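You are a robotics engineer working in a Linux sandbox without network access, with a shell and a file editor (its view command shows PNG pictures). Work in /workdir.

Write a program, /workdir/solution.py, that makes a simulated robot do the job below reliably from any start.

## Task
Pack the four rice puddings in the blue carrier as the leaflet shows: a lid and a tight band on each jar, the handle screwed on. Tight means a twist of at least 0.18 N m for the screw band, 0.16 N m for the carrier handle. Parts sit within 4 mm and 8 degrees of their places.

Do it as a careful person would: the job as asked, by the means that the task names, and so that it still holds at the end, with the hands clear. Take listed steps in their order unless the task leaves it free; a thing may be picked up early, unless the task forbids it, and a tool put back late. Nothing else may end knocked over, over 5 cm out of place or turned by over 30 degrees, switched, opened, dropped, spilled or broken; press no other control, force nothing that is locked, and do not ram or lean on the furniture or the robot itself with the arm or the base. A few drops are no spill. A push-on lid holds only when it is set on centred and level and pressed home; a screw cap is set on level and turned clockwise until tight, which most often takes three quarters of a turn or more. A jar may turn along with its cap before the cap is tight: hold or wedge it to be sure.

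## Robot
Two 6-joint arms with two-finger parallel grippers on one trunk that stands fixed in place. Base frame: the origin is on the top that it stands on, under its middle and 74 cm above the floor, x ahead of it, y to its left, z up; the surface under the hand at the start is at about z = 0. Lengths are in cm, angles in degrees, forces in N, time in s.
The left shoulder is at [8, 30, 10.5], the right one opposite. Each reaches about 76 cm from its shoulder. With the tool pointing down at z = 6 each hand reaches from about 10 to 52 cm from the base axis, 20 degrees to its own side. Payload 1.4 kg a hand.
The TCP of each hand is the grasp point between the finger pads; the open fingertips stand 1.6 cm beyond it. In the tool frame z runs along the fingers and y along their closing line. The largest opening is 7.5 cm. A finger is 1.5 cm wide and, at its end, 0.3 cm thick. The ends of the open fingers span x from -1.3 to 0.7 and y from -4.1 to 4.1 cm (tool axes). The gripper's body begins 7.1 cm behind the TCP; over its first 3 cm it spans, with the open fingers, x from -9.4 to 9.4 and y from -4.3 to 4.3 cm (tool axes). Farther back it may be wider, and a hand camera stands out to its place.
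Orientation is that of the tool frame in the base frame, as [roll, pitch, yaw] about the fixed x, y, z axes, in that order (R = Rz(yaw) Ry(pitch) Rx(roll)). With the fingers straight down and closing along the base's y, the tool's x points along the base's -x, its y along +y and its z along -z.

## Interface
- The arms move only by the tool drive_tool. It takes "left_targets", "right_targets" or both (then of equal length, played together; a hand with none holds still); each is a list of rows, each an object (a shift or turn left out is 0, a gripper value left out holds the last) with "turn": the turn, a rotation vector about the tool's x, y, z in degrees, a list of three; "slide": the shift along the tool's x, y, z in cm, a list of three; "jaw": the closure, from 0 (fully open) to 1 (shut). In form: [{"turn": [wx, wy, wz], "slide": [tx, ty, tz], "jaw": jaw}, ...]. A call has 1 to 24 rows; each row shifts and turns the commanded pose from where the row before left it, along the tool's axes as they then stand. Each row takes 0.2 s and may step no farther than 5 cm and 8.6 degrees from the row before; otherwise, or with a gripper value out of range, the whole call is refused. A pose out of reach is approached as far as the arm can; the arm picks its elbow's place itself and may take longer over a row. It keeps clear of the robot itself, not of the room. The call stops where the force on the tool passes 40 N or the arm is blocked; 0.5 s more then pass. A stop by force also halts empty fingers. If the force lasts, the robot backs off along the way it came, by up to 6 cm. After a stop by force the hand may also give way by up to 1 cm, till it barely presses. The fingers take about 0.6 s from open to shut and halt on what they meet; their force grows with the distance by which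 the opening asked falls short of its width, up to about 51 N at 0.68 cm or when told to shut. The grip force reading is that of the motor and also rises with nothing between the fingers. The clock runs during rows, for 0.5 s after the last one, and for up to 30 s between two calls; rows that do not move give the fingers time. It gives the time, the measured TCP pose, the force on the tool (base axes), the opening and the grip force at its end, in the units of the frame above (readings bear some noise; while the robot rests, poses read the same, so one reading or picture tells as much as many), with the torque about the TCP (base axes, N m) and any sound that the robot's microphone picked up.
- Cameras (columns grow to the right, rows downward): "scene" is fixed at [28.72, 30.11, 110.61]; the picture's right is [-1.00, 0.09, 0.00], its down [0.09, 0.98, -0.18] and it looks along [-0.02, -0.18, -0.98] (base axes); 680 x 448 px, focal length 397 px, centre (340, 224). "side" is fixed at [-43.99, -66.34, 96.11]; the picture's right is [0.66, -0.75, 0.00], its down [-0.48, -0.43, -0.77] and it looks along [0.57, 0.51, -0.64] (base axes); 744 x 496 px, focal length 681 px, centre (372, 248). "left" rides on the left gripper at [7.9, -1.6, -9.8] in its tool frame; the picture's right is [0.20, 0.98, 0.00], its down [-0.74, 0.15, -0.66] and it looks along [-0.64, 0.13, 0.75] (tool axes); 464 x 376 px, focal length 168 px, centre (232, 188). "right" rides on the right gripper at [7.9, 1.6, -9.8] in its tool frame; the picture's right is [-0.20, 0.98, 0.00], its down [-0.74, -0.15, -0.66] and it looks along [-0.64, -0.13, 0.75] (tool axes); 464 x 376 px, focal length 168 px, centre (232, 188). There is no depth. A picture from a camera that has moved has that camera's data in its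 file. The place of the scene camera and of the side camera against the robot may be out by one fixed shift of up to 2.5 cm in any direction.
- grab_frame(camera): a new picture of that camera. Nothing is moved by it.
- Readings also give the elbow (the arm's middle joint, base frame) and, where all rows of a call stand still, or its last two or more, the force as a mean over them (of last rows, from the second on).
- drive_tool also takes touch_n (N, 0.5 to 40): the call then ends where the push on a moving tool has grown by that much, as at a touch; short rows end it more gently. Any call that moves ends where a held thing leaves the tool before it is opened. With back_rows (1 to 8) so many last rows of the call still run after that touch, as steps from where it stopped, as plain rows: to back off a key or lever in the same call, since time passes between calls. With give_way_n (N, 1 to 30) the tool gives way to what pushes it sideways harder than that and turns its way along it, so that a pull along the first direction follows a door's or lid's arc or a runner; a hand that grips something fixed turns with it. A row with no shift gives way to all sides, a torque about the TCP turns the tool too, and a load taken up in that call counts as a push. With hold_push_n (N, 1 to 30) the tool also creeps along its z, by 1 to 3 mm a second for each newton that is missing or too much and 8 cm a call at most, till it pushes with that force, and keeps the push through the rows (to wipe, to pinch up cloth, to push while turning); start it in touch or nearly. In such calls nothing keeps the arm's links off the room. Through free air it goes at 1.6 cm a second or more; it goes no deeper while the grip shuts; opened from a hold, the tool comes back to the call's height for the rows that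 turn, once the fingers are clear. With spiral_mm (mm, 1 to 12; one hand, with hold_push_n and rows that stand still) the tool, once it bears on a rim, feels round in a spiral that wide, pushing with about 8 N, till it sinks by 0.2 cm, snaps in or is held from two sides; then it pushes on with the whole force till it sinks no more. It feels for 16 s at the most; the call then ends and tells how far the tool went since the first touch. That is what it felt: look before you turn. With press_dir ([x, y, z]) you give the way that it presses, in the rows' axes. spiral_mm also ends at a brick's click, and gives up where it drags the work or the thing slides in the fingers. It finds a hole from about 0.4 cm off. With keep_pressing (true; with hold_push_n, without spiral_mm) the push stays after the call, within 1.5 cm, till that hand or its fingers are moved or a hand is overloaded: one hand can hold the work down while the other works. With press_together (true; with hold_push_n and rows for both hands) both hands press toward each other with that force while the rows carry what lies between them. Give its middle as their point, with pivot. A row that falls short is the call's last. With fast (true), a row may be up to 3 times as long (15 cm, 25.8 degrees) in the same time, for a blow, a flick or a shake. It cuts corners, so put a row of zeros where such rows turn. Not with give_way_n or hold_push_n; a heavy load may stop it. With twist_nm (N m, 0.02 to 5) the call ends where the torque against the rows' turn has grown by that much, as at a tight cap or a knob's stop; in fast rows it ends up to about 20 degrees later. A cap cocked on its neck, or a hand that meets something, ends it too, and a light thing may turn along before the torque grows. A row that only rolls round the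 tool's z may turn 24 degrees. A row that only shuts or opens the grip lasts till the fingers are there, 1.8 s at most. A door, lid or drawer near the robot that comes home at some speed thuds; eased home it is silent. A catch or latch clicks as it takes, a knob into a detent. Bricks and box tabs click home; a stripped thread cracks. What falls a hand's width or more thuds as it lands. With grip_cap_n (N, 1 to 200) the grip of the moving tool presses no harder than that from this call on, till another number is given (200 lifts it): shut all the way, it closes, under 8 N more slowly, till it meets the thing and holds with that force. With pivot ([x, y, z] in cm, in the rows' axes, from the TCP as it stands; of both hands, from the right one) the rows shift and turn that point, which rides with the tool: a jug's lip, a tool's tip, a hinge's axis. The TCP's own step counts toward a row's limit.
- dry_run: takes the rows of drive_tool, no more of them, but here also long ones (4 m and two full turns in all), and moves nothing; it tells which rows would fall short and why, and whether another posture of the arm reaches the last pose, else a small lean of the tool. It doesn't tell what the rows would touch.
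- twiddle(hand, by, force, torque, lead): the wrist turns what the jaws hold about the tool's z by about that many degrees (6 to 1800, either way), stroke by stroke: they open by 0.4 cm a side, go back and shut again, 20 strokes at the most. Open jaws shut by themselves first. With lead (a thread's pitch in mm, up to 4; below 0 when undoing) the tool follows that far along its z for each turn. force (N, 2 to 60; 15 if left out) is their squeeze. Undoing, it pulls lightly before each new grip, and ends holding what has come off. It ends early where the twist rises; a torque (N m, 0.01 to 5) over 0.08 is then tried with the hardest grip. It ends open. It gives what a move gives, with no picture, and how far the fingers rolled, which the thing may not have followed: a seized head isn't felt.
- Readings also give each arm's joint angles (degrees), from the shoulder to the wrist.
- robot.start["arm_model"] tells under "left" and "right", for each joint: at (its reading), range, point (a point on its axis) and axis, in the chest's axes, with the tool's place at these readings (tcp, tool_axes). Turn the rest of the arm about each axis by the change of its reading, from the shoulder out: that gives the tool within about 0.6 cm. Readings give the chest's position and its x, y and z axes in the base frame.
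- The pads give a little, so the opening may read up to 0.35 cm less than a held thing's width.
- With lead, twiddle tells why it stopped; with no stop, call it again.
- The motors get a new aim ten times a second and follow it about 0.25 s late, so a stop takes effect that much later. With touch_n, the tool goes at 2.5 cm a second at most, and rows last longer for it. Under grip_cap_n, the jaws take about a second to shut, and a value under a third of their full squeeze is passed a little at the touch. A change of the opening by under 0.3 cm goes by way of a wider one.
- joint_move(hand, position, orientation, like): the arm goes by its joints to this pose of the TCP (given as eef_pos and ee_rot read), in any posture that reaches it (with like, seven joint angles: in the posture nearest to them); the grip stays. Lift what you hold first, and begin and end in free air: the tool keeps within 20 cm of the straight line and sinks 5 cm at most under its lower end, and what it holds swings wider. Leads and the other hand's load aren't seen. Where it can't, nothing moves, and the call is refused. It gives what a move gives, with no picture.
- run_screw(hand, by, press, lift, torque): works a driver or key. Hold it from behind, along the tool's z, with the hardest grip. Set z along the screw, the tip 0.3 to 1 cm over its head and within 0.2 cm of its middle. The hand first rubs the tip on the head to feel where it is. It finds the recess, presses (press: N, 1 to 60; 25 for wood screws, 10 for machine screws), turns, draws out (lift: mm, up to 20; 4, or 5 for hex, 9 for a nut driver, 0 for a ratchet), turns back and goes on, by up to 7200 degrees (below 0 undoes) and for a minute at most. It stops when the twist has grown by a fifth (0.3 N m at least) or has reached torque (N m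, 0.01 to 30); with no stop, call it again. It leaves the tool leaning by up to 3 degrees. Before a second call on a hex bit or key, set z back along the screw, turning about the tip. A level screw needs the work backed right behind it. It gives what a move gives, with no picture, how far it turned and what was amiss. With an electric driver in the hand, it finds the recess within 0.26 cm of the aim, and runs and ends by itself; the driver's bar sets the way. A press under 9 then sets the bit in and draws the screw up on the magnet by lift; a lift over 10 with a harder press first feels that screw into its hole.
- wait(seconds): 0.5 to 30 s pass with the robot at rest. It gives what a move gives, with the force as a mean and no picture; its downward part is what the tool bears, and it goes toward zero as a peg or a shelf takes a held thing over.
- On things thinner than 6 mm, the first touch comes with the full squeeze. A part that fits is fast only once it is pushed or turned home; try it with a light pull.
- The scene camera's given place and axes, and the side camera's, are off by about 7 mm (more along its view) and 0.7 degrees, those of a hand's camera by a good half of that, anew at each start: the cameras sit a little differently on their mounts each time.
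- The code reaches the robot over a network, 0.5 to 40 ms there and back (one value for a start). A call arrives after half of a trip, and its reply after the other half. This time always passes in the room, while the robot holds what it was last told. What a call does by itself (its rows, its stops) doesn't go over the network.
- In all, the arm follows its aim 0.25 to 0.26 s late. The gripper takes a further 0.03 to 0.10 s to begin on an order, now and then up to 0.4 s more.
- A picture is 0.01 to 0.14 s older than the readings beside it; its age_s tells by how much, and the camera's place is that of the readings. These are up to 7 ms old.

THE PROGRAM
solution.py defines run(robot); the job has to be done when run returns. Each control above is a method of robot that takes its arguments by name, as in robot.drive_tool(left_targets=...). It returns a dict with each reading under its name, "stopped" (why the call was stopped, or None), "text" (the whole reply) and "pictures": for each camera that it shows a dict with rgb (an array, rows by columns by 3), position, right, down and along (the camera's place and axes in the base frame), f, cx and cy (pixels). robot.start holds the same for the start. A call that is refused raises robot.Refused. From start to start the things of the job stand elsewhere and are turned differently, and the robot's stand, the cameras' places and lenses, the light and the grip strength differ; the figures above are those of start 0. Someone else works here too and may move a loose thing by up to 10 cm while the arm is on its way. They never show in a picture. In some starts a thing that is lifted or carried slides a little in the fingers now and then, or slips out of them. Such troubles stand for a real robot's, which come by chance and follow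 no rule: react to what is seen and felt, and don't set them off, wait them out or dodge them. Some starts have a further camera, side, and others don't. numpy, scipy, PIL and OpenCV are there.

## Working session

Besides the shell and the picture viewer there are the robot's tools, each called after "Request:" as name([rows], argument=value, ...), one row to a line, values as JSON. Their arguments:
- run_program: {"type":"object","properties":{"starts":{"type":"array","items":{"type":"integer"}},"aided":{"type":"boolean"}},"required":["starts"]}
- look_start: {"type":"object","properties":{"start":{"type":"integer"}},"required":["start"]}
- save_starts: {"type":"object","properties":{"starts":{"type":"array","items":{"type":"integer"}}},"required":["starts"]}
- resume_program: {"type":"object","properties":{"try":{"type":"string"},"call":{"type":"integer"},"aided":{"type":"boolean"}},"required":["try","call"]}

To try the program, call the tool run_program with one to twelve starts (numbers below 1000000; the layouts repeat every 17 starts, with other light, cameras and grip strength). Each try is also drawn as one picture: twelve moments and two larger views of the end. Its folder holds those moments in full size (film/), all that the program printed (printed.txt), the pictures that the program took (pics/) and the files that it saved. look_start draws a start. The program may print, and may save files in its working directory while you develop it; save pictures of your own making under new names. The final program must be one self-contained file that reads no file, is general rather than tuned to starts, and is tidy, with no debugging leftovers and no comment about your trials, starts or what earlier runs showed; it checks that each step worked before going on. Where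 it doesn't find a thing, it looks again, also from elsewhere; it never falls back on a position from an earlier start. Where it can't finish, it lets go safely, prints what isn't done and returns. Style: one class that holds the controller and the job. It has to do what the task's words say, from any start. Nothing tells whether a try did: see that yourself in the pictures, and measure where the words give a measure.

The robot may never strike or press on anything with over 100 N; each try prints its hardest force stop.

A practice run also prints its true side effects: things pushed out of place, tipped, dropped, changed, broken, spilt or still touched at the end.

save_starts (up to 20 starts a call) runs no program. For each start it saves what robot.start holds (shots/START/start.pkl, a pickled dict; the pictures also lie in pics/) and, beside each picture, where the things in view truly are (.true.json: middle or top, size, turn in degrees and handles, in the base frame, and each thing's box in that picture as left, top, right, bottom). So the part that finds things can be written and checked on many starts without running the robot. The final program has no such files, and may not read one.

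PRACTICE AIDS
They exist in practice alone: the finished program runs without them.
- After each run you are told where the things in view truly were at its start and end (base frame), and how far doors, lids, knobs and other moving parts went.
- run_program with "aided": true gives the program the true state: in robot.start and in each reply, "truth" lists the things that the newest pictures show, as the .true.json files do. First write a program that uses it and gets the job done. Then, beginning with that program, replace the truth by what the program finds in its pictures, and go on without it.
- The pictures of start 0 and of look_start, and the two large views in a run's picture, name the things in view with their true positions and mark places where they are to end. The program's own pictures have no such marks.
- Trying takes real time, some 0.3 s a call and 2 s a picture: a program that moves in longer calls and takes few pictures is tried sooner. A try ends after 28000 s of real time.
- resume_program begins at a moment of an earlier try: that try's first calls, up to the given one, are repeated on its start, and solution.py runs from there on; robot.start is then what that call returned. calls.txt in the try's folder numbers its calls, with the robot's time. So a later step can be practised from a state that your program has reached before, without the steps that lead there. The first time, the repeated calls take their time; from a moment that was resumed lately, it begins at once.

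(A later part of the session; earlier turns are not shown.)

```bash
cd /workdir && cat src/c_fit.py src/d_kinds.py src/e_cal.py
```

```text
def silhouette(piece, eye):
    """A piece's outline as a chain of rays from the eye, and the outward normal of each link."""
    rays = piece.corners - eye
    if piece.convex:
        ahead = unit(np.clip(0, rays.min(0), rays.max(0)))
        across = unit(np.cross(ahead, [.48, .6, .64]))
        flat = rays @ np.c_[across, np.cross(ahead, across)] / np.maximum(rays @ ahead, 1e-3)[:, None]
        order = cv2.convexHull(flat.astype(np.float32), returnPoints=False).ravel()
        rays = rays[np.r_[order, order[0]]]
    return rays, unit(np.cross(rays[1:], rays[:-1]))


def contour(view, kind, pose):
    """Points on a thing's edges in its own frame, a pixel's length across each, and the piece it is of."""
    eye = place(inv(pose) @ view.eye)
    outlines = [silhouette(piece, eye) for piece in kind.pieces]
    found = []
    for index, (piece, (loop, normals)) in enumerate(zip(kind.pieces, outlines)):
        run = np.r_[0, np.cumsum(norm(np.diff(unit(loop), axis=0), axis=1))] * view.focal
        marks = np.arange(0.5, run[-1], max(2.0, run[-1] / 150))
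        rays = np.stack([np.interp(marks, run, column) for column in loop.T], -1)
        across = normals[np.searchsorted(run, marks) - 1] * norm(rays, axis=1, keepdims=True) / view.focal
        keep = np.ones(len(rays), bool)
        for other in piece.behind:
            keep &= (unit(rays) @ outlines[other][1].T).max(1) * view.focal > 0.5
        for other in piece.within:
            keep &= (unit(rays) @ outlines[other][1].T).max(1) * view.focal < -2
        found.append((rays[keep] + eye, across[keep], np.full(keep.sum(), index)))
    return [np.concatenate(column) for column in zip(*found)]


def match_edges(view, mask, kind, pose, reach):
    """For each edge point in sight: how far off the likeliest edge of the picture lies, and how good it is."""
    points, across, owner = contour(view, kind, pose)
    seen = sees(view, carry(pose, points), mask)
    if seen.sum() < 8:
        return None
    points, across, owner = points[seen], across[seen], owner[seen]
    span = np.ceil(2 * reach) + 2.5
    offsets = np.arange(-span, span + .1, .5)
    colours = sample(view.image, project(view, carry(pose, points[:, None] + offsets[:, None] * across[:, None])),
                     cv2.INTER_CUBIC)
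    slope = norm(colours[:, 6:-2] - colours[:, 2:-6], axis=2)
    before, peak, after = slope[:, :-2], slope[:, 1:-1], slope[:, 2:]
    tone = kind.tone(*tint(colours, view.arm.white))
    inside, outside = tone[:, 1:-9], tone[:, 9:-1]
    inner, outer = np.array([piece.sides for piece in kind.pieces])[owner].T[..., None]
    contrast = peak / (kind.faint * (colours[:, 5:-5].mean(2) + 40))
    quality = (((peak >= before) & (peak > after)) * contrast ** 2 / (1 + contrast ** 2)
               * (1 - abs(inner) * abs(inside - (inner > 0))) * (1 - abs(outer) * abs(outside - (outer > 0))))
    offsets = offsets[5:-5] + .25 * (before - after) / np.minimum(before - 2 * peak + after, -1e-3)
    best = np.arange(len(points)), (quality * np.exp(-.5 * (offsets / reach) ** 2)).argmax(1)
    pull = across / (across ** 2).sum(1, keepdims=True)
    return Record(offsets=offsets[best].clip(-span, span), quality=quality[best], profile=quality, share=seen.mean(),
                  slopes=np.c_[pull, np.cross(points, pull)])


DICE = np.random.default_rng(0).normal(size=(1500, 6)) * np.linspace(0, 1, 1500)[:, None] ** .25


def likeliest_step(slopes, profile, stiffness, reach):
    """Tries many steps of a pose at once, and gives the one that puts most of its points on edges."""
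    profile = cv2.blur(cv2.dilate(profile.astype(np.float32), np.ones((1, 4))), (4, 1), anchor=(1, 0))
    profile[:, [0, -1]] = profile.mean()
    steps = DICE @ np.linalg.cholesky(inv(slopes.T @ slopes / len(slopes) / (.7 * reach) ** 2 + stiffness)).T
    rows = np.arange(0, len(slopes), 1 + len(slopes) // 300)
    columns = (2 * steps @ slopes[rows].T + profile.shape[1] / 2).clip(0, profile.shape[1] - 1).astype(int)
    return steps[np.argsort(profile[rows, columns].sum(1))[-1]]


def fit_pose(sights, kind, pose, spread, reaches, prior=None):
    """Moves a thing's pose till its edges lie on those in the pictures. Sights are views with masks.

    The spread says how far (cm, degrees; own axes) it may lie from the prior, the reaches how far
    edges are sought in each round. The score, from 0 to 1, is the share of edges that were found.
    """
    prior = pose if prior is None else prior
    stiffness = np.diag((np.array(spread) * ERROR_UNITS[BASE]) ** -2.0)
    fit = Record(pose=pose, score=0.0, scores=np.zeros(0), count=0, share=0.0, certainty=0 * stiffness)
    for reach in reaches:
        matches = [m for m in (match_edges(view, mask, kind, fit.pose, reach) for view, mask in sights) if m]
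        if not matches:
            fit.score = 0.0
            break
        slopes, offsets, quality, profile = (np.concatenate([getattr(m, name) for m in matches])
                                             for name in ('slopes', 'offsets', 'quality', 'profile'))
        if reach > 3:
            fit.pose = fit.pose @ pose_of(likeliest_step(slopes, profile, stiffness, reach))
            continue
        away, step = step_of(inv(prior) @ fit.pose), np.zeros(6)
        for scale in (reach, .7 * reach, .5 * reach, .4 * reach):
            weights = quality / (1 + ((offsets - slopes @ step) / scale) ** 2) ** 2 / (4 * max(1.0, scale ** 2))
            fit.certainty = slopes.T * weights @ slopes
            step = np.linalg.solve(fit.certainty + stiffness, slopes.T @ (weights * offsets) - stiffness @ away)
        fit.pose = fit.pose @ pose_of(step)
        hits = [m.quality * np.exp(-.5 * ((m.offsets - m.slopes @ step) / .8) ** 2) for m in matches]
        fit.score, fit.scores = np.concatenate(hits).mean(), np.array([hit.mean() for hit in hits])
        fit.count, fit.share = len(quality), max(m.share for m in matches)
    return fit


# --------------------------------------------------------------------------------------- things

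def piece(corners, sides=(1, -.6), behind=(), within=(), convex=True):
    """The hull of some corners, or the line through them, as a piece of a thing.

    Its sides say how surely the thing's colour is (+) or isn't (-) inside and outside its outline.
    The outline counts only where it is not behind, and is within, the pieces with these numbers.
    """
    return Record(corners=corners, sides=sides, behind=behind, within=within, convex=convex)


def rings(*levels, square=0.0):
    """Corners on circles given as (height, radius), or on squares with corners of that radius."""
    angles = (np.arange(32) + .5) * np.pi / 16
    circle = np.c_[np.cos(angles), np.sin(angles), 0 * angles]
    return np.vstack([radius * circle + square * np.sign(circle) + height * Z for height, radius in levels])


def ramp(value, low, high):
    return np.clip((value - low) / (high - low), 0, 1)


def blue_tone(red, blue):
    return ramp(blue - red, .08, .25) * ramp(blue, .02, .1)


def cream_tone(red, blue):
    return ramp(blue, -.07, -.12) * ramp(blue, -.33, -.25) * ramp(red, -.03, .02) * ramp(red, .23, .17)


def mint_tone(red, blue):
    return ramp(red, -.04, -.12) * ramp(blue, .13, .07)


def brown_tone(red, blue):
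    return ramp(red + .8 * blue, 0, .1) * ramp(red, .15, .28) * ramp(red + 2.5 * blue, .05, -.15)


def grey_tone(red, blue):
    return ramp(blue, -.3, -.2) * ramp(red, -.11, -.04) * ramp(red, .23, .15)


def board_tone(red, blue):
    return ramp(red, .06, .1) * ramp(red, .29, .22) * ramp(blue, -.15, -.22)


def grip(height, lean, width, cost=0.0, pad=(.25, 0, 1.6)):
    """A way to hold a thing: this point of the pads lies on its axis, and the tool leans from that axis."""
    return Record(pose=along(Z, height) @ about(Y, (180 - lean) * DEG) @ shift(np.negative(pad)),
                  lean=lean, width=width, cost=cost + min(((lean - 20) / 20) ** 2, 2))


# Each kind has: tone and faint (its colour, and the contrast of its edges), pieces (its shape for
# the eye), solids (half length, half width, corner radius, bottom, top: its shape for the hand),
# grips and yaws (how it can be held), opening and squeeze (the jaws' gap and force), rise (the way
# out for the fingers), seats (its places on the carrier) and entry (the height at which it meets one).
DECK = 2.7
POCKETS = grid((-4.6, 4.6), (-4.6, 4.6), (1,))
ANY_YAW = np.arange(0, 360, 15) * DEG
CARRIER = Record(
    name='carrier', tone=blue_tone, faint=.06, height=DECK,
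    pieces=[piece(grid((-9.46, 9.46), (-9.46, 9.46), (0, DECK)), (1, -1)),
            piece(grid((-9.46, 9.46), (-9.46, 9.46), (DECK,)), (1, 1), within=[0]),
            *[piece(pocket + grid((-2.7, 2.7), (-2.7, 2.7), (DECK - 1,)), (1, 1)) for pocket in POCKETS]],
    solids=[(9.5, 9.5, 0, 0, DECK), (0, 0, .5, 0, 4)])
BOARD = Record(
    name='board', tone=board_tone, faint=.04, height=1.0, count=2,
    pieces=[piece(grid((-14, 14), (-13, 13), (1,)), (.7, -.3))],
    solids=[(14, 13, 0, -1, .8)])
JAR = Record(
    name='jar', tone=cream_tone, faint=.04, height=6.6, count=4,
    pieces=[piece(np.vstack([rings((0, .95), (.2, 1.15), (5, 1.15), square=1.45), rings((5.4, 2.2))]),
                  (.7, -.3), behind=[1]),
            piece(rings((5.4, 2.2), (6.6, 2.2)), (0, 0)),
            piece(rings((5.4, 1.9)), (0, 0), within=[1])],
    solids=[(1.45, 1.45, 1.15, 0, 5.2), (0, 0, 2.2, 5, 6.6)],
    grips=[grip(2.7, lean, 5.2) for lean in (-20, -10, 0, 10, 20, 28, 36, 45, 55)], yaws=np.arange(4) * 90 * DEG,
    opening=7.4, squeeze=45, rise=5.5, seats=POCKETS, entry=1.7, pitch=0)
LID = Record(
    name='lid', tone=mint_tone, faint=.05, height=2.2, count=4,
    pieces=[piece(rings((.8, 2.25), (1, 2.25)), (.8, -.8), behind=[1]),
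            piece(rings((1, .65), (2.2, .65)), (.8, 0))],
    solids=[(0, 0, 2.25, 0, 1), (0, 0, .65, 0, 2.2)],
    grips=[grip(1.25 + abs(lean) / 130, lean, 1.3) for lean in (0, 10, 18, 26, 34)], yaws=ANY_YAW,
    opening=3.4, squeeze=20, rise=3.5, seats=POCKETS + 6 * Z, entry=.6, pitch=0)
BAND = Record(
    name='band', tone=grey_tone, faint=.08, height=1.6, count=4,
    pieces=[piece(rings((0, 2.65), (1.6, 2.65)), (.3, -.2)),
            piece(rings((1.6, 2.65)), (.7, 0), within=[0]),
            piece(rings((1.6, 1.6)), (0, .7))],
    solids=[(0, 0, 2.65, 0, 1.6)],
    grips=[grip(.35 + abs(lean) / 130, lean, 5.25) for lean in (0, 10, 18, 26, 34)], yaws=ANY_YAW,
    opening=7.0, squeeze=30, rise=4.0, seats=POCKETS + 5.7 * Z, entry=1.3, pitch=.33)
HANDLE = Record(
    name='handle', tone=brown_tone, faint=.08, height=12.2, count=1,
    pieces=[piece(rings((0, 1.4), (1.6, 1.4), (2, 1)), (.7, -.4), behind=[1, 2]),
            piece(rings((2, 1), (8.7, 1)), (.7, -.4), behind=[0, 2]),
            piece(rings((8.7, 1), (10.2, 1.8), (11.5, 1.8), (12.2, 1)), (.7, -.4), behind=[1])],
    solids=[(0, 0, 1.4, 0, 2), (0, 0, 1, 0, 10), (0, 0, 1.8, 9.4, 12.2)],
    grips=[grip(10.85, lean, 3.6, pad=(-.2, 0, .5)) for lean in (5, 15, 24, 32, 40, 48)]
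    + [grip(height, lean, 2.0, 1, (-.2, 0, .75)) for height in (6.6, 7.7) for lean in (58, 65, 72, 80, 105)],
    yaws=ANY_YAW, opening=5.6, squeeze=40, rise=4.0, seats=DECK * Z[None], entry=1.3, pitch=.15)
PARTS = JAR, LID, BAND, HANDLE


# ---------------------------------------------------------------------------------- calibration

def aim_view(view):
    """Gives a view the pose that its arm's calibration tells."""
    arm = view.arm
    view.tool = true_tool(arm, view.joints, view.play)
    view.eye = view.tool @ arm.mount @ pose_of(arm.errors[MOUNT])


def plane(low, high, cell, height):
    xs, ys = np.arange(low[0], high[0], cell), np.arange(low[1], high[1], cell)
    return grid(xs, ys, (height,)).reshape(len(xs), len(ys), 3)


def best_rectangle(votes, points, half, turns):
    """The place and turn of the rectangle that has most of the votes inside it and fewest around it."""
    cell = points[1, 0, 0] - points[0, 0, 0]
    reach = np.ceil((norm(half) + 3) / cell) * cell
    around = plane((-reach, -reach), (reach + cell / 2, reach + cell / 2), cell, 0)
    best = []
    for turn in turns:
        outside = (abs(carry(about(Z, -turn), around))[..., :2] - half).max(-1)
        stencil = np.where(outside < 0, 1.0, -1.0 * (outside < 2)) / (outside < 0).sum()
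        score = cv2.filter2D(votes.astype(np.float32), -1, stencil, borderType=cv2.BORDER_CONSTANT)
        best.append((score.max(), shift(points.reshape(-1, 3)[score.argmax()] * [1, 1, 0]) @ about(Z, turn)))
    return max(best, key=lambda found: found[0])


def spot_carrier(views, low=(0, -50), high=(70, 50)):
    points = plane(low, high, .5, 2)
    seen = [sees(view, points) for view in views]
    votes = sum(s * blue_tone(*tint(sample(v.image, project(v, points)), v.arm.white)) for v, s in zip(views, seen))
    return best_rectangle((votes + .05) / (sum(seen) + .1 * len(views)), points, (9.8, 9.8), np.arange(0, 90, 5) * DEG)[1]


def solve_errors(arms, views, carrier):
    """Finds the arms' errors and the carrier's pose that explain where each view saw the carrier."""
    spread = np.r_[5, 5, 10 * DEG, np.tile(ERROR_SPREAD.ravel(), len(arms))]
    slack = np.diag((ERROR_UNITS[BASE] * [.04, .04, .04, .08, .08, .08]) ** 2)
    groups = [[view for view in views if view.arm is arm] for arm in arms]
    views = sum(groups, [])
    whiten = np.array([inv(np.linalg.cholesky(inv(view.certainty) / 4 + slack)) for view in views])
    sightings = np.array([view.carrier for view in views])

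    def unpack(guess):
        values = guess * spread
        moved = shift([values[0], values[1], 0]) @ carrier @ about(Z, values[2])
        return moved, USUAL_ERRORS + values[3:].reshape(len(arms), 5, 6)

    def misfit(guess):
        moved, errors = unpack(guess)
        eyes = [true_tool(arm, np.array([v.joints for v in group]), np.array([v.play for v in group]), own)
                @ arm.mount @ pose_of(own[MOUNT]) for arm, group, own in zip(arms, groups, errors) if group]
        return (whiten @ step_of(inv(moved) @ np.concatenate(eyes) @ sightings)[..., None])[..., 0]

    guess, weights = np.zeros(len(spread)), np.full(len(views), 1e-2)
    for scale in (30, 15, 8, 5, 4, 4, 4):
        now = misfit(guess)
        slopes = np.stack([(misfit(guess + 1e-4 * e) - now).ravel() / 1e-4 for e in np.eye(len(guess))], 1)
        weighted = slopes.T * weights.repeat(6)
        guess -= np.linalg.solve(weighted @ slopes + np.eye(len(guess)), weighted @ now.ravel() + guess)
        misses = norm(misfit(guess), axis=1)
        weights = 1 / (1 + (misses / scale) ** 2) ** 2 * (4 / scale) ** 2
    moved, errors = unpack(guess)
    for arm, own in zip(arms, errors):
        arm.errors = own
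    for view, miss in zip(views, misses):
        view.miss = miss
    return moved


def calibrate(arms, views, carrier):
    """Calibrates the arms on the carrier's edges, and gives the carrier's pose."""
    for reaches in ((8, 6, 5, 4, 3, 3, 2, 1.2, 1), (4, 3, 2, 1.2, 1), (2, 1.2, 1)):
        for view in views:
            view.miss = np.inf
            if sees(view, carry(carrier, CARRIER.pieces[1].corners * [.7, .7, 1])).sum() < 3:
                continue
            guess = spot_carrier([view], place(carrier) - 20, place(carrier) + 20) if reaches[0] > 4 else carrier
            fit = fit_pose([(view, view.open)], CARRIER, guess, (3, 3, 3, 5, 5, 8), reaches)
            if fit.score > .42 and fit.share > .5:
                view.carrier, view.certainty, view.miss = inv(view.eye) @ fit.pose, fit.certainty, 0.0
            view.score = fit.score
        usable = [view for view in views if view.miss == 0]
        if usable:
            carrier = solve_errors(arms, usable, carrier)
        for view in views:
            aim_view(view)
    return carrier
```

```bash
cd /workdir && cat src/f_find.py src/g_plan.py
```

```text
# ---------------------------------------------------------------------------- finding the things

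TABLE_LOW, TABLE_HIGH, CELL = (4, -68), (64, 72), .3
CLUTTER_CELL = 1.5
ROBOT_FEET = np.array([(6, 30), (6, -30), (0, 0)])


def table_votes(views, height, measure, steepness=1):
    """The mean over all views of what they show on a level plane; steep views may count more."""
    points = plane(TABLE_LOW, TABLE_HIGH, CELL, height).astype(np.float32)
    total, weights = 0, .3 ** steepness
    for view in views:
        rays, pixels = place(view.eye).astype(np.float32) - points, project(view, points)
        weight = sample(view.open, pixels) * (25 * rays[..., 2] / np.einsum('ijk,ijk->ij', rays, rays)) ** steepness
        total, weights = total + weight * measure(view, sample(view.image, pixels)), weights + weight
    return total / weights


def tone_votes(views, height, tone):
    return table_votes(views, height, lambda view, colours: tone(*tint(colours, view.arm.white)))


def edge_directions(view, colours):
    """Edges as complex numbers of twice their angle, so that dark-to-light and light-to-dark agree."""
    shade = np.log(colours + 20)
    doubled = ((cv2.Sobel(shade, -1, 0, 1) + 1j * cv2.Sobel(shade, -1, 1, 0)) ** 2).sum(2)
    return doubled / (abs(doubled) + .5)


def ring_votes(views, height, radii):
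    edges = table_votes(views, height, edge_directions, steepness=3)
    around = plane((-3.3, -3.3), (3.4, 3.4), CELL, 0) @ [1, 1j, 0]
    stencil = np.exp(2j * np.angle(around)) * sum(np.exp(-.5 * ((abs(around) - r) / .2) ** 2) for r in radii)
    return (cv2.filter2D(edges.real, -1, stencil.real) + cv2.filter2D(edges.imag, -1, stencil.imag)) / abs(stencil).sum()


def blobs(votes, radius):
    near, far = (cv2.GaussianBlur(votes, (0, 0), share * radius / CELL) for share in (.4, 1.6))
    return near - far


def peaks(votes, count, apart=3.0):
    points = plane(TABLE_LOW, TABLE_HIGH, CELL, 0)
    highest = votes == cv2.dilate(votes, np.ones((2 * int(apart / CELL) + 1,) * 2))
    return points[highest][np.argsort(-votes[highest])[:count]]


def board_edge(spot, things):
    """How far a spot lies outside the nearest board, and the way that leads off that board."""
    edges = [(np.inf, X)]
    for board in (thing for thing in things if thing.kind is BOARD):
        local = place(inv(board.pose) @ shift(spot))[:2]
        side = (abs(local) - (14, 13)).argmax()
        edges.append(((abs(local) - (14, 13)).max(), np.sign(local[side]) * board.pose[:3, side]))
    return min(edges, key=lambda edge: edge[0])


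def rests(kind, spot, things):
    """The ways in which a thing may stand with its middle over a spot: on the table, a board or its edge."""
    outside, way = board_edge(spot, things)
    poses = [shift(spot)] * int(outside > .5) + [shift(spot + Z)] * int(outside < 2)
    for tilt in np.array([13, 23]) * DEG if -1 < outside < 5 else ():
        poses.append(shift(spot + np.sin(tilt) * (2.4 * Z - kind.height / 2 * way)) @ about(np.cross(Z, way), tilt))
    return [pose @ about(Z, yaw * DEG) for pose in poses for yaw in ((0, 30, 60) if kind is JAR else (0,))]


def guesses(views, kind, things):
    """Lists of poses, one list for each place where a thing of this kind may be."""
    if kind is BOARD:
        votes, points = tone_votes(views, 1, board_tone)[::2, ::2], plane(TABLE_LOW, TABLE_HIGH, CELL, 0)[::2, ::2]
        for _ in range(3):
            pose = best_rectangle(votes, points, (14, 13), np.arange(0, 180, 3) * DEG)[1]
            votes = votes * (abs(carry(inv(pose), points)).max(-1) > 14)
            yield [pose, pose @ about(Z, 90 * DEG)]
    elif kind is JAR:
        rims = np.max([ring_votes(views, height, (1.9, 2.2, 2.7)) for height in (5.2, 6.2)], 0)
        for spot in peaks(blobs(tone_votes(views, 3.5, cream_tone), 3) + .5 * blobs(rims, 1.5), 10):
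            yield rests(kind, spot, things)
    elif kind is LID:
        for spot in peaks(blobs(tone_votes(views, 1.5, mint_tone), 2.2), 8):
            yield rests(kind, spot, things) + [shift(spot + Z) @ about(X, 3 * DEG)]
    elif kind is BAND:
        for spot in peaks(np.max([ring_votes(views, height, (1.6, 2.65)) for height in (1.6, 2.1, 2.6)], 0), 10):
            yield rests(kind, spot, things) + [shift(spot + Z) @ about(X, 3 * DEG)]
    else:
        low, middle, high = (tone_votes(views, height, brown_tone) for height in (2, 7, 11))
        for spot in peaks(np.minimum(blobs(high, 1.8), blobs(middle, 1.8)), 3):
            yield rests(kind, spot, things)
        points, low = plane(TABLE_LOW, TABLE_HIGH, CELL, 0), low - .5 * middle
        for _ in range(4):
            pose = best_rectangle(low, points, (6, 1.3), np.arange(0, 180, 8) * DEG)[1]
            low = low * (norm(points - place(pose), axis=-1) > 4)
            yield [pose @ along(Z, 1.9) @ about(Y, way * 87 * DEG) @ along(Z, slide - 6.1)
                   for way in (1, -1) for slide in (-1.5, 0, 1.5)]


def middle_of(thing):
    return place(thing.pose @ along(Z, thing.kind.height / 2))


def sight(view, spot, things):
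    """A view with a mask of what neither the hand nor any thing in front of the spot hides."""
    mask = view.open.copy()
    for thing in things:
        ahead = (np.array([middle_of(thing), spot]) - place(view.eye)) @ unit(spot - place(view.eye))
        if thing.kind.height > 3 and norm(middle_of(thing) - spot) > 3 and 0 < ahead[0] < ahead[1]:
            for part in thing.kind.pieces:
                fill_hull(mask, project(view, carry(thing.pose, part.corners)), 0, grow=1)
    return view, mask


def best_sights(views, spot, things, count=8):
    clear = [view for view in views if sees(view, spot + grid((-1.5, 1.5), (-1.5, 1.5), (0,))).all()]
    return [sight(view, spot, things) for view in sorted(clear, key=lambda v: norm(place(v.eye) - spot))[:count]]


def leeway(pose):
    """How far a fit may take a thing from a guess: what stands level stays so."""
    return (2, 2, .08, .3, .3, 30) if tilt_of(pose) < 2 * DEG else (2, 2, .5, 12, 12, 30)


def find_all(views, kind, things):
    """All things of a kind that the views show, the surest first."""
    found = []
    for poses in guesses(views, kind, things):
        sights = best_sights(views, place(poses[0] @ along(Z, kind.height / 2)), things)
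        fits = []
        for pose in poses:
            rough = fit_pose(sights[:5], kind, pose, leeway(pose), (7, 4, 2, 1.5))
            fits.append((rough.score, rough.pose, pose))
        fits = [fit_pose(sights, kind, rough, leeway(pose), (3.5, 2, 1.2, 1, 1), prior=pose)
                for _, rough, pose in sorted(fits, key=lambda fit: -fit[0])[:3]]
        fit = max(fits, key=lambda f: f.score + .02 * (tilt_of(f.pose) < 2 * DEG))
        if len(fit.scores) > 1 and norm(ROBOT_FEET - place(fit.pose)[:2], axis=1).min() > 7:
            found.append(Record(kind=kind, pose=fit.pose, score=fit.score))
    return sorted(found, key=lambda thing: -thing.score)


def clutter_distances(views, things):
    """A grid of distances to whatever else stands around the work: all that is never seen as wood or wall."""
    shape = np.ceil(np.r_[np.subtract(TABLE_HIGH, TABLE_LOW), 30] / CLUTTER_CELL).astype(int)
    points = CLUTTER_CELL * (np.moveaxis(np.indices(shape), 0, -1) + .5) + np.r_[TABLE_LOW, 0]
    seen = empty = 0
    for view in views:
        red, blue = tint(cv2.blur(view.image, (3, 3)), view.arm.white)
        seen, empty = seen + sees(view, points), empty + sees(view, points, view.open * (blue < -.11) * (red < -.85 * blue))
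    known = [carry(thing.pose, 1.4 * thing.kind.pieces[0].corners if thing.kind is not BOARD
                   else thing.kind.pieces[0].corners)[:, :2] for thing in things]
    work = np.zeros(shape[:2], np.uint8)
    fill_hull(work, ((np.vstack(known + [ROBOT_FEET * [1, 1.3]]) - TABLE_LOW) / CLUTTER_CELL - .5)[:, ::-1], 1, grow=1)
    solid = binary_opening((seen >= 3) & (empty < .08 * seen) & (work == 0)[..., None], np.ones((2, 2, 1)))
    solid[0, 0, 0] = True
    return CLUTTER_CELL * (distance_transform_edt(~solid) - .5)


# ------------------------------------------------------------------------------------- planning

def room_around(arm, things, clutter):
    """What an arm has to keep clear of."""
    solids = [(np.eye(4), (200, 200, 0, -50, -.2)), (np.eye(4), (0, 0, 6, 0, 70))]
    solids += [(thing.pose, solid) for thing in things for solid in thing.kind.solids]
    solids += [(thing.pose @ along(Y, peg), (0, 0, .4, 0, 2)) for thing in things if thing.kind is BOARD for peg in (-9, 9)]
    solids += [(shift(centre), (0, 0, radius + 2, -radius - 2, radius + 2))
               for centre, radius in zip(*arm_balls(arm.other, arm.other.parked, 4)) if not .2 < radius < 1.7]
    solids += [(each.base, (0, 0, 4.5, -11, 5)) for each in (arm.other, arm)]
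    poses, sizes = (np.array(column, np.float32) for column in zip(*solids))
    return Record(poses=poses, sizes=sizes, clutter=clutter)


def distances(room, points):
    """How far each point lies from the nearest solid."""
    flat = points.reshape(-1, 3).astype(np.float32)
    nearest = np.full(len(flat), 12, np.float32)
    for pose, (length, width, radius, bottom, top) in zip(room.poses, room.sizes):
        x, y, z = ((flat - place(pose)) @ pose[:3, :3]).T
        x, y = abs(x) - length, abs(y) - width
        side = np.sqrt(x.clip(0) ** 2 + y.clip(0) ** 2) + np.maximum(x, y).clip(None, 0) - radius
        level = np.maximum(bottom - z, z - top)
        gap = np.sqrt(side.clip(0) ** 2 + level.clip(0) ** 2) + np.maximum(side, level).clip(None, 0)
        nearest = np.minimum(nearest, gap)
    return nearest.reshape(points.shape[:-1])


def clutter_at(room, points):
    cells = (points - np.r_[TABLE_LOW, 0]) / CLUTTER_CELL - .5
    return map_coordinates(room.clutter, np.moveaxis(cells, -1, 0), order=1, mode='nearest')


def crowding(room, arm, joints, gap, margin, load=None):
    """For a list of postures: the narrowest gap, and a cost for all that is nearer than the margin."""
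    centres, radii = arm_balls(arm, joints, gap)
    upper_arm, centres, radii = centres[:, -3:], centres[:, :-3], radii[:-3]
    radii = radii + .7 * (radii > 1)
    own = norm(centres[:, :-6, None] - upper_arm[:, None], axis=-1).min(2) - radii[:-6] - 4
    if load is not None:
        centres, radii = np.hstack([centres, carry(true_tool(arm, joints), load)]), np.r_[radii, 0 * load[:, 0]]
    gaps = np.hstack([distances(room, centres) - radii, own])
    worst = np.sort(gaps, axis=1)[:, :12]
    soft = ((1 + radii - clutter_at(room, centres)).max(1).clip(0) / 2) ** 2
    return worst[:, 0], ((1 - worst / margin).clip(0) ** 2).sum(1) + soft


def way_out(pose):
    """The direction in which the fingers come to a thing and leave it."""
    return pose[:3, 2] if tilt_of(pose) < 45 * DEG else Z


def tool_costs(room, arm, tools, gap, lift):
    """How awkward each tool pose is, along with the way up from it; infinite if it can't be done."""
    costs = np.zeros(tools.shape[:-2])
    for offset in (0 * lift, lift):
        joints = motor_joints(arm, shift(offset) @ tools)
        spare = joint_room(joints) / DEG
        costs += np.where(spare > 1, (1 - spare / 10).clip(0) ** 2, np.inf)
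        costs += .15 * joints[..., 5] ** 2 + (joints[..., 2] / DEG / 25 + 1.4).clip(None, 0) ** 2
        able = np.isfinite(costs)
        if able.any():
            narrowest, cost = crowding(room, arm, joints[able], gap, 1.0)
            costs[able] += np.where(narrowest > .2, cost, np.inf)
    return costs


def grip_choices(room, arm, kind, pose, gap):
    """For each of a kind's grips, its cost and its best tool pose at a thing that lies so."""
    tools = pose @ about(Z, kind.yaws) @ np.array([each.pose for each in kind.grips])[:, None]
    costs = tool_costs(room, arm, tools, gap, 3 * way_out(pose))
    for failed in arm.failures:
        costs += 4 * np.exp(-norm(step_of(inv(failed) @ tools) / [3, 3, 3, .5, .5, .5], axis=-1) ** 2)
    return costs.min(1), tools[np.arange(len(tools)), costs.argmin(1)]


def raised(arm, tool, offset):
    """The joints for a shifted tool, leaning outward as far as the wrist needs; None if out of reach."""
    sideways = unit(np.cross(place(tool) - place(arm.base), Z))
    leans = np.r_[0:50:2, -2:-30:-2] * DEG
    joints = motor_joints(arm, shift(place(tool) + offset) @ about(sideways, leans) @ shift(-place(tool)) @ tool)
    return next(iter(joints[joint_room(joints) > .5 * DEG]), None)


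def find_path(room, arm, goal, gap, load=None, upright=None):
    """Waypoints in joint space: up, across and down. A load's upright axis is kept near the vertical."""
    first, last = true_tool(arm, arm.joints), true_tool(arm, goal)
    low = min(first[2, 3], last[2, 3])
    best = Record(cost=np.inf, path=None, narrowest=0.0)
    for bulge in (0, -7, 7, -14, 14):
        for height in low + np.arange(0, 22, 3):
            ends = [raised(arm, tool, (height - tool[2, 3]) * Z) if height > tool[2, 3] + .5 else joints
                    for tool, joints in ((first, arm.joints), (last, goal))]
            if any(end is None for end in ends):
                continue
            middle = true_tool(arm, (ends[0] + ends[1]) / 2)
            middle = raised(arm, middle, bulge * unit((place(middle) - place(arm.base)) * [1, 1, 0]))
            path = [joints for joints in (arm.joints, ends[0], middle, ends[1], goal) if joints is not None]
            dense = np.vstack([np.linspace(a, b, 2 + int(abs(a - b).max() / (3 * DEG)))[1:] for a, b in zip(path, path[1:])])
            narrowest, costs = crowding(room, arm, dense, gap, 2.5, load)
            if upright is not None:
                costs += ((np.arccos(true_tool(arm, dense)[:, 2, :3] @ upright * .9999) / DEG - 10).clip(0) / 12) ** 2
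            cost = costs.sum() + 100 * (.5 - narrowest).clip(0).sum() + .4 * (height - low) + .3 * abs(bulge)
            if cost < best.cost:
                best = Record(cost=cost, path=path[1:], narrowest=narrowest.min() - min(narrowest[[0, -1]].min(), 1))
        if best.path and best.narrowest > -.1 and bulge >= 7:
            break
    return best.path if best.narrowest > -.7 else None


def longest_stroke(room, arm, axis, holding, gap):
    """The yaws, falling, over which a hand can turn clockwise round an upright axis in this grip."""
    yaws = np.arange(360, 0, -5) * DEG
    joints = motor_joints(arm, axis @ about(Z, yaws) @ holding)
    able = (joint_room(joints) > 2 * DEG) & (abs(joints[:, 5]) < 100 * DEG)
    if able.any():
        able[able] = crowding(room, arm, joints[able], gap, 1.0)[0] > .5
    order = np.roll(np.arange(len(yaws)), -able.argmin())
    runs = [run[able[run]] for run in np.split(order, np.flatnonzero(~able[order]))]
    return np.unwrap(yaws[max(runs, key=len)])[:37]


def free_spots(room, things):
    """Level, empty places on the table or a board, where a thing can be set down to grip it anew."""
    spots = []
    for spot in grid(np.arange(16, 47, 3), np.arange(-36, 37, 3)):
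        outside = board_edge(spot, things)[0]
        spot = spot + (outside < 0) * Z
        around = spot + grid((-3, 0, 3), (-3, 0, 3), (1.5,))
        if abs(outside) > 4.5 and distances(room, around).min() > 1.6 and clutter_at(room, around).min() > 4:
            if all(norm(spot - other) > 5.5 for other in spots):
                spots.append(spot)
    return spots


def choose_move(arms, things, clutter, movers, targets):
    """The best move of one of the movers to one of the targets, or to a spot from where it can go on."""
    kind = movers[0].kind
    extra = np.array([each.cost for each in kind.grips])

    def choices(arm, pose, mover=None):
        others = [thing for thing in things if thing is not mover and (
            thing.seat is None or norm(place(thing.pose)[:2] - place(pose)[:2]) > 2)]
        return grip_choices(room_around(arm, others, clutter), arm, kind, pose, kind.opening)

    def cheapest(picks, places):
        moves = [Record(cost=cost, arm=arm, thing=thing, grip=each, tool=tool, seat=seat, target=pose)
                 for arm, thing, (pick_costs, tools) in picks for hand, seat, pose, place_costs in places if hand is arm
                 for cost, each, tool in zip(pick_costs + place_costs + extra, kind.grips, tools)]
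        return min(moves, key=lambda move: move.cost)

    picks = [(arm, thing, choices(arm, thing.pose, thing)) for arm in arms for thing in movers]
    places = [(arm, seat, pose, choices(arm, pose)[0] + .12 * (50 - norm(place(pose) - place(arm.base))))
              for arm in arms for seat, pose in targets.items()]
    move = cheapest(picks, places)
    if move.cost > 14:
        turns = list(about(Z, np.array([0, 45] if kind is JAR else [0]) * DEG))
        for spot in free_spots(room_around(arms[0], things, clutter), things):
            for pose in shift(spot) @ turns:
                there = [(arm, None, choices(arm, pose)) for arm in arms]
                onward = cheapest(there, places[:len(arms) * len(targets)]).cost
                if onward < 12:
                    places += [(arm, None, pose, costs + onward + 3) for arm, _, (costs, _) in there]
        move = cheapest(picks, places)
    return move if np.isfinite(move.cost) else None
```

```bash
cd /workdir && cat exp5.py dev.py ed.py t6.py fake.py
```

```text
import pickle,time,os
SURVEY = np.array([[-20, 0, 10, 65, -35, -85], [-10, -25, 15, 80, -40, -40], [-25, 0, -10, 80, -25, -10],
                   [-30, 5, -10, 70, -15, 40], [-30, 2, 7, 75, 35, 90], [10, -15, 25, 75, 35, 90],
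                   [10, -10, 10, 75, 30, 95], [15, 10, -15, 80, 0, 55], [10, -5, 0, 75, -35, -40],
                   [25, -10, 20, 70, -35, -85]]) * DEG
RAISED = np.array([0, 10, -15, 70, 0, 0]) * DEG
PARKED = np.array([20, -20, 10, 70, 0, 0]) * DEG
class P:
    def __init__(self, robot):
        self.robot=robot; self.arms=[]; self.views=[]
        for name, side in (('left', 1), ('right', -1)):
            self.arms.append(Record(name=name, mirror=np.array([side,1,1,1,side,side]), base=shift([6, 30 * side, 10.5]), errors=USUAL_ERRORS.copy(), joints=None, play=np.zeros(6)))
        self.absorb(robot.start)
        for a in self.arms: a.aim=a.read
    def absorb(self, reply):
        self.reply=reply
        for arm in self.arms:
            turn = Rotation.from_euler('xyz', reply[arm.name + '_ee_rot'], degrees=True).as_rotvec()
            arm.read = inv(arm.base)@shift(reply[arm.name + '_eef_pos']) @ spin(turn)
            q=solve_joints(arm.read)
            if arm.joints is not None: arm.play=np.clip(arm.play+(q-arm.joints)/(.15*DEG),-1,1)
            arm.joints=q; arm.gap=reply[arm.name+'_grip_width']
    def go(self, goals):
        for n in range(1,200):
            steps={}
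            for arm,q in goals:
                T=tool_frame(np.linspace(solve_joints(arm.aim),q,n+1)); steps[arm.name]=step_of(inv(T[:-1])@T[1:])
            if all(norm(s[:,:3],axis=1).max()<4.5 and norm(s[:,3:],axis=1).max()<8.5*DEG for s in steps.values()): break
        for i in range(0,n,24):
            r=self.robot.drive_tool(**{k+'_targets':[{'slide':x[:3].tolist(),'turn':(x[3:]/DEG).tolist()} for x in s[i:i+24]] for k,s in steps.items()})
            self.absorb(r)
            if r['stopped'] or 'out of reach' in r['text']: print('!',[l for l in r['text'].split('\n') if not l.startswith(('t:','left_','right_','chest'))])
        for arm,q in goals:
            T=tool_frame(q); e=step_of(inv(T)@arm.read); arm.aim=T@pose_of(e*(.5 if norm(e[:3])<1 else 1)); arm.e=e
    def look(self, arm):
        g=self.robot.grab_frame(camera=arm.name); p=g['pictures'][arm.name]
        eye=shift(p['position']); eye[:3,:3]=np.array([p['right'],p['down'],p['along']]).T; eye=pose_of(step_of(eye))
        v=Record(arm=arm.name,image=p['rgb'],focal=p['f'],centre=np.array([p['cx'],p['cy']])-.5,eye=eye,tool=arm.base@arm.read,joints=arm.joints,play=arm.play,gap=arm.gap,truth=g.get('truth'),t=self.reply['t'],e=arm.e)
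        self.views.append(dict(vars(v))); v.open=open_pixels(v); return v
    def run(self):
        self.go([(a,np.r_[a.joints[0],RAISED[1:]]) for a in self.arms])
        for a in self.arms: a.view=self.look(a)
        for i in range(11):
            self.go([(a,(SURVEY[(i+5*k)%10] if i<10 else PARKED)*a.mirror) for k,a in enumerate(self.arms)])
            for a in self.arms: self.look(a)
        t=[t for v in self.views for t in v['truth'] if t['name']=='jar carrier'][0]
        C=shift([*t['centre'][:2],0])@about(Z,t['yaw']*DEG); pts=carry(C,grid((-10.5,0,10.5),(-10.5,0,10.5),(3,)))
        rng=np.random.default_rng(0)
        for a,b in(self.arms,self.arms[::-1]):
            Q=rng.uniform([-80,-30,-50,25,-45,-110],[15,50,45,82,45,110],(20000,6))*DEG*a.mirror
            T=true_tool(a,Q); loc=carry(a.view.tool@inv(T),pts); d=norm(loc[:,4]-place(a.view.eye),axis=1)
            ok=(sees(a.view,loc).sum(1)>=8)&(d<38)&(T[:,2,2]<-.6); Q=Q[ok]
            c,r=arm_balls(a,Q,7.5); o,_=arm_balls(b,b.joints,7.5)
            ok=((c[...,2]-r)[:,:-3].min(1)>15.5)&((c[...,0]+r-.5*c[...,2]).max(1)<pts[:,0].max())&((norm(c[:,:-9,:2]-a.base[:2,3],axis=2)-r[:-9]).min(1)>12)&((norm(c[...,:2],axis=2)-r).min(1)>10)
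            Q,c=Q[ok][:300],c[ok][:300]
            Q=Q[(norm(c[:,:,None]-o,axis=-1)-r[:,None]-r).min((1,2))>6]; n=len(Q)
            S=[a.joints]
            for i in range(10): S.append(Q[norm((Q[:,None]-S)*[1,1,1,1,1,.7],axis=2).min(1).argmax()])
            S=sorted(S[1:],key=lambda q:q[5]); z=[]
            for q in S:
                for up in(0,8,16,24):
                    mid=(a.joints+q)/2-np.array([0,.5,.5,0,0,0])*up*DEG
                    c,r=arm_balls(a,np.vstack([np.linspace(a.joints,mid,6),np.linspace(mid,q,6)]),7.5)
                    if (c[...,2]-r)[:,:-3].min()>14.8: break
                z.append(up)
                if up: self.go([(a,mid)])
                self.go([(a,q)]); self.look(a)
            self.go([(a,PARKED*a.mirror)]); print(n,max(z),end=' ')
def run(robot):
    t=time.time(); p=P(robot)
    try: p.run()
    finally: pickle.dump(p.views,open('views.pkl','wb')); print('real %.0f cpu %.0f'%(time.time()-t,time.process_time()),os.cpu_count(),os.path.exists('/workdir/NOTES.md'))
import glob,pickle,sys,time,os
os.environ['OMP_NUM_THREADS']='1'; os.environ['OPENBLAS_NUM_THREADS']='1'
for f in sorted(glob.glob('/workdir/src/*.py')): exec(compile(open(f).read(),f,'exec'))
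np.set_printoptions(precision=2,suppress=True,linewidth=220)
def load(run):
    V=[Record(**v) for v in pickle.load(open(f'runs/{run}/views.pkl','rb'))]
    A={h:Record(name=h,base=shift([6,30*s,10.5]),errors=USUAL_ERRORS.copy()) for h,s in(('left',1),('right',-1))}
    seen={}
    for v in V:
        v.arm=A[v.arm]; v.m=v.arm.mount=inv(v.tool)@v.eye; aim_view(v); v.open=open_pixels(v)
        for t in v.truth or []: seen[(t['name'],tuple(np.round(t['centre'])))]=t
    for a in A.values():
        a.white=white_of([v for v in V if v.arm is a]); a.mount=pose_of(np.mean([step_of(v.m) for v in V if v.arm is a],0))
    return list(A.values()),V,[seen[k] for k in sorted(seen)]
def draw(view,kind,pose,im,k=1,col=(0,255,0),o=(0,0)):
    p=carry(pose,contour(view,kind,pose)[0]); p=p[sees(view,p)]
    for u in project(view,p): cv2.circle(im,tuple(((u-o+.5)*k-.5).round().astype(int).tolist()),0,col,-1)
def tile(I,n,name='v/a.png'):
    I=list(I)
    while len(I)%n: I.append(I[0]*0)
    cv2.imwrite(name,np.vstack([np.hstack(I[i:i+n]) for i in range(0,len(I),n)])[...,::-1])
def loadcal(run):
    A,V,T=load(run); E,C=pickle.load(open(f'runs/{run}/cal.pkl','rb'))
    for a,e in zip(A,E): a.errors=e
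    for v in V: aim_view(v)
    tc=[t for t in T if t['name']=='jar carrier'][0]; dy=((yaw_of(C)/DEG-tc['yaw']+45)%90-45)*DEG
    G=shift(place(C))@about(Z,dy)@shift([-tc['centre'][0],-tc['centre'][1],0])
    for t in T: t['c']=carry(G,np.array([t['centre']]))[0]; t['k']=t['name'].split()[-1]; t['y']=t.get('yaw',0)*DEG+dy
    return A,V,T,C
KIND={'jar':JAR,'lid':LID,'band':BAND,'handle':HANDLE}
def crop(v,kind,P,n=150,w=None,over=True):
    c=carry(P,np.array([[0,0,kind.height/2]])); u=project(v,c)[0]; w=w or int(np.abs(project(v,carry(P,np.vstack([p.corners for p in kind.pieces])))-u).max()*2.5)
    o=u-(w-1)/2; im=cv2.resize(cv2.getRectSubPix(v.image,(w,w),tuple(u)),(n,n),interpolation=cv2.INTER_CUBIC)
    if over: draw(v,kind,P,im,n/w,(0,0,255),o)
    return im
def truthfit(V,t,n=8):
    kind=KIND[t['k']]; W=sorted([v for v in V if sees(v,t['c']+grid((-2,2),(-2,2),(0,))).all()],key=lambda v:norm(place(v.eye)-t['c']))[:n]; S=[(v,v.open) for v in W]
    G=[shift(t['c'])@spin(t['tilt']*DEG*np.array([np.cos(a),np.sin(a),0]))@about(Z,t['y'])@along(Z,-kind.height/2) for a in (t['y']+np.arange(6)*np.pi/3 if 3<t['tilt']<60 else [t['y']])]
    return max([fit_pose(S,kind,g,(1,1,1,10,10,10),(3,2,1.2,1,1)) for g in G],key=lambda f:f.score),W
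KIND['board']=BOARD
def loadthings(run,C): return [Record(kind=KIND[k],pose=p) for k,p in pickle.load(open(f'runs/{run}/things.pkl','rb'))]+[Record(kind=CARRIER,pose=C)]
def sub(f,a,b):
    import glob
    f=glob.glob('/workdir/src/'+f+'*.py')[0] if '.' not in f else f
    s=open(f).read(); assert s.count(a)==1,(f,a[:60],s.count(a)); open(f,'w').write(s.replace(a,b))
def fun(f,name,text):
    "replace a whole def (module level or method)"
    import glob,re
    f=glob.glob('/workdir/src/'+f+'*.py')[0]; s=open(f).read()
    m=re.search(r'^( *)def '+name+r'\(.*\n(?:\1 +.*\n|\n(?=\n*\1 +\S))*',s,re.M); assert m,name
    open(f,'w').write(s[:m.start()]+text.strip('\n')+'\n'*bool(text)+s[m.end():])
from dev import *
PARKED=np.array([32,-35,15,65,0,0])*DEG
for run in sys.argv[1:]:
    run=run.replace('runs/',''); A,V,T,C=loadcal(run); th=loadthings(run,C); cl=clutter_distances(V,th); t0=time.time(); print(run[9:],end=' ')
    for t in th: t.seat=None
    for a,b,s in((A[0],A[1],1),(A[1],A[0],-1)): a.other=b; a.parked=a.joints=PARKED*[s,1,1,1,s,s]; a.failures=[]
    for kind in PARTS:
        print('|',end='')
        for it in range(9):
            tg={i:C@shift(s) for i,s in enumerate(kind.seats) if not any(t.kind is kind and t.seat==i for t in th)}
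            if not tg: break
            m=choose_move(A,th,cl,[t for t in th if t.kind is kind and t.seat is None],tg)
            if m is None: print('NONE',end=' '); break
            a=m.arm; a.other.joints=a.other.parked; g=raised(a,m.tool,kind.rise*way_out(m.thing.pose)); p=find_path(room_around(a,th,cl),a,g,kind.opening); a.joints=g
            room=room_around(a,[t for t in th if t is not m.thing],cl); r2=room_around(a,[t for t in th if t is not m.thing and (t.seat is None or norm(place(t.pose)[:2]-place(m.target)[:2])>2)],cl); tool=grip_choices(r2,a,kind,m.target,kind.opening)[1][[e is m.grip for e in kind.grips].index(True)]
            g=raised(a,tool,(kind.entry+2)*Z); H=inv(m.grip.pose); p2=find_path(room,a,g,m.grip.width,carry(H,np.vstack([p.corners[::4] for p in kind.pieces])),H[:3,2] if kind is JAR else None); a.joints=raised(a,tool,kind.rise*Z)
            print('%s%d:%.0f%s%s%s'%(a.name[0],m.grip.lean,m.cost,'R'*(m.seat is None),'!'*(p is None),'?'*(p2 is None))+('s%d'%(5*len(longest_stroke(r2,a,m.target,m.grip.pose,kind.opening))) if kind.pitch else ''),end=' ')
            m.thing.pose,m.thing.seat=m.target,m.seat
    print('%.0fs'%(time.time()-t0))
c,r=arm_balls(A[0],PARKED,7.5); print((c-r[:,None]).min(0),(c+r[:,None]).max(0),place(true_tool(A[0],PARKED)))
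import pickle,sys,numpy as np
import solution as S
from solution import *
class Fake:
    class Refused(Exception): pass
    def __init__(s,k):
        s.start=pickle.load(open(f'shots/{k}/start.pkl','rb')); s.r=dict(s.start); import truth,kin; s.truth=truth.things(k)
        s.T={h:kin.read_pose(s.r,h) for h in('left','right')}; s.M={h:inv(s.T[h])@kin.cam_pose(s.start['pictures'][h]) for h in s.T}
    def drive_tool(s,**k):
        for h in s.T:
            for row in k.get(h+'_targets',[]): s.T[h]=s.T[h]@pose_of(np.r_[row['slide'],np.radians(row['turn'])])
            s.r[h+'_eef_pos']=place(s.T[h]); s.r[h+'_ee_rot']=Rotation.from_matrix(s.T[h][:3,:3]).as_euler('xyz',degrees=True)
        s.r['stopped']=None; return s.r
    def grab_frame(s,camera):
        E=s.T[camera]@s.M[camera]; return {'truth':s.truth,'pictures':{camera:dict(s.start['pictures'][camera],position=E[:3,3],right=E[:3,0],down=E[:3,1],along=E[:3,2])}}
for k in range(17): S.P(Fake(k)).run(); print()
```

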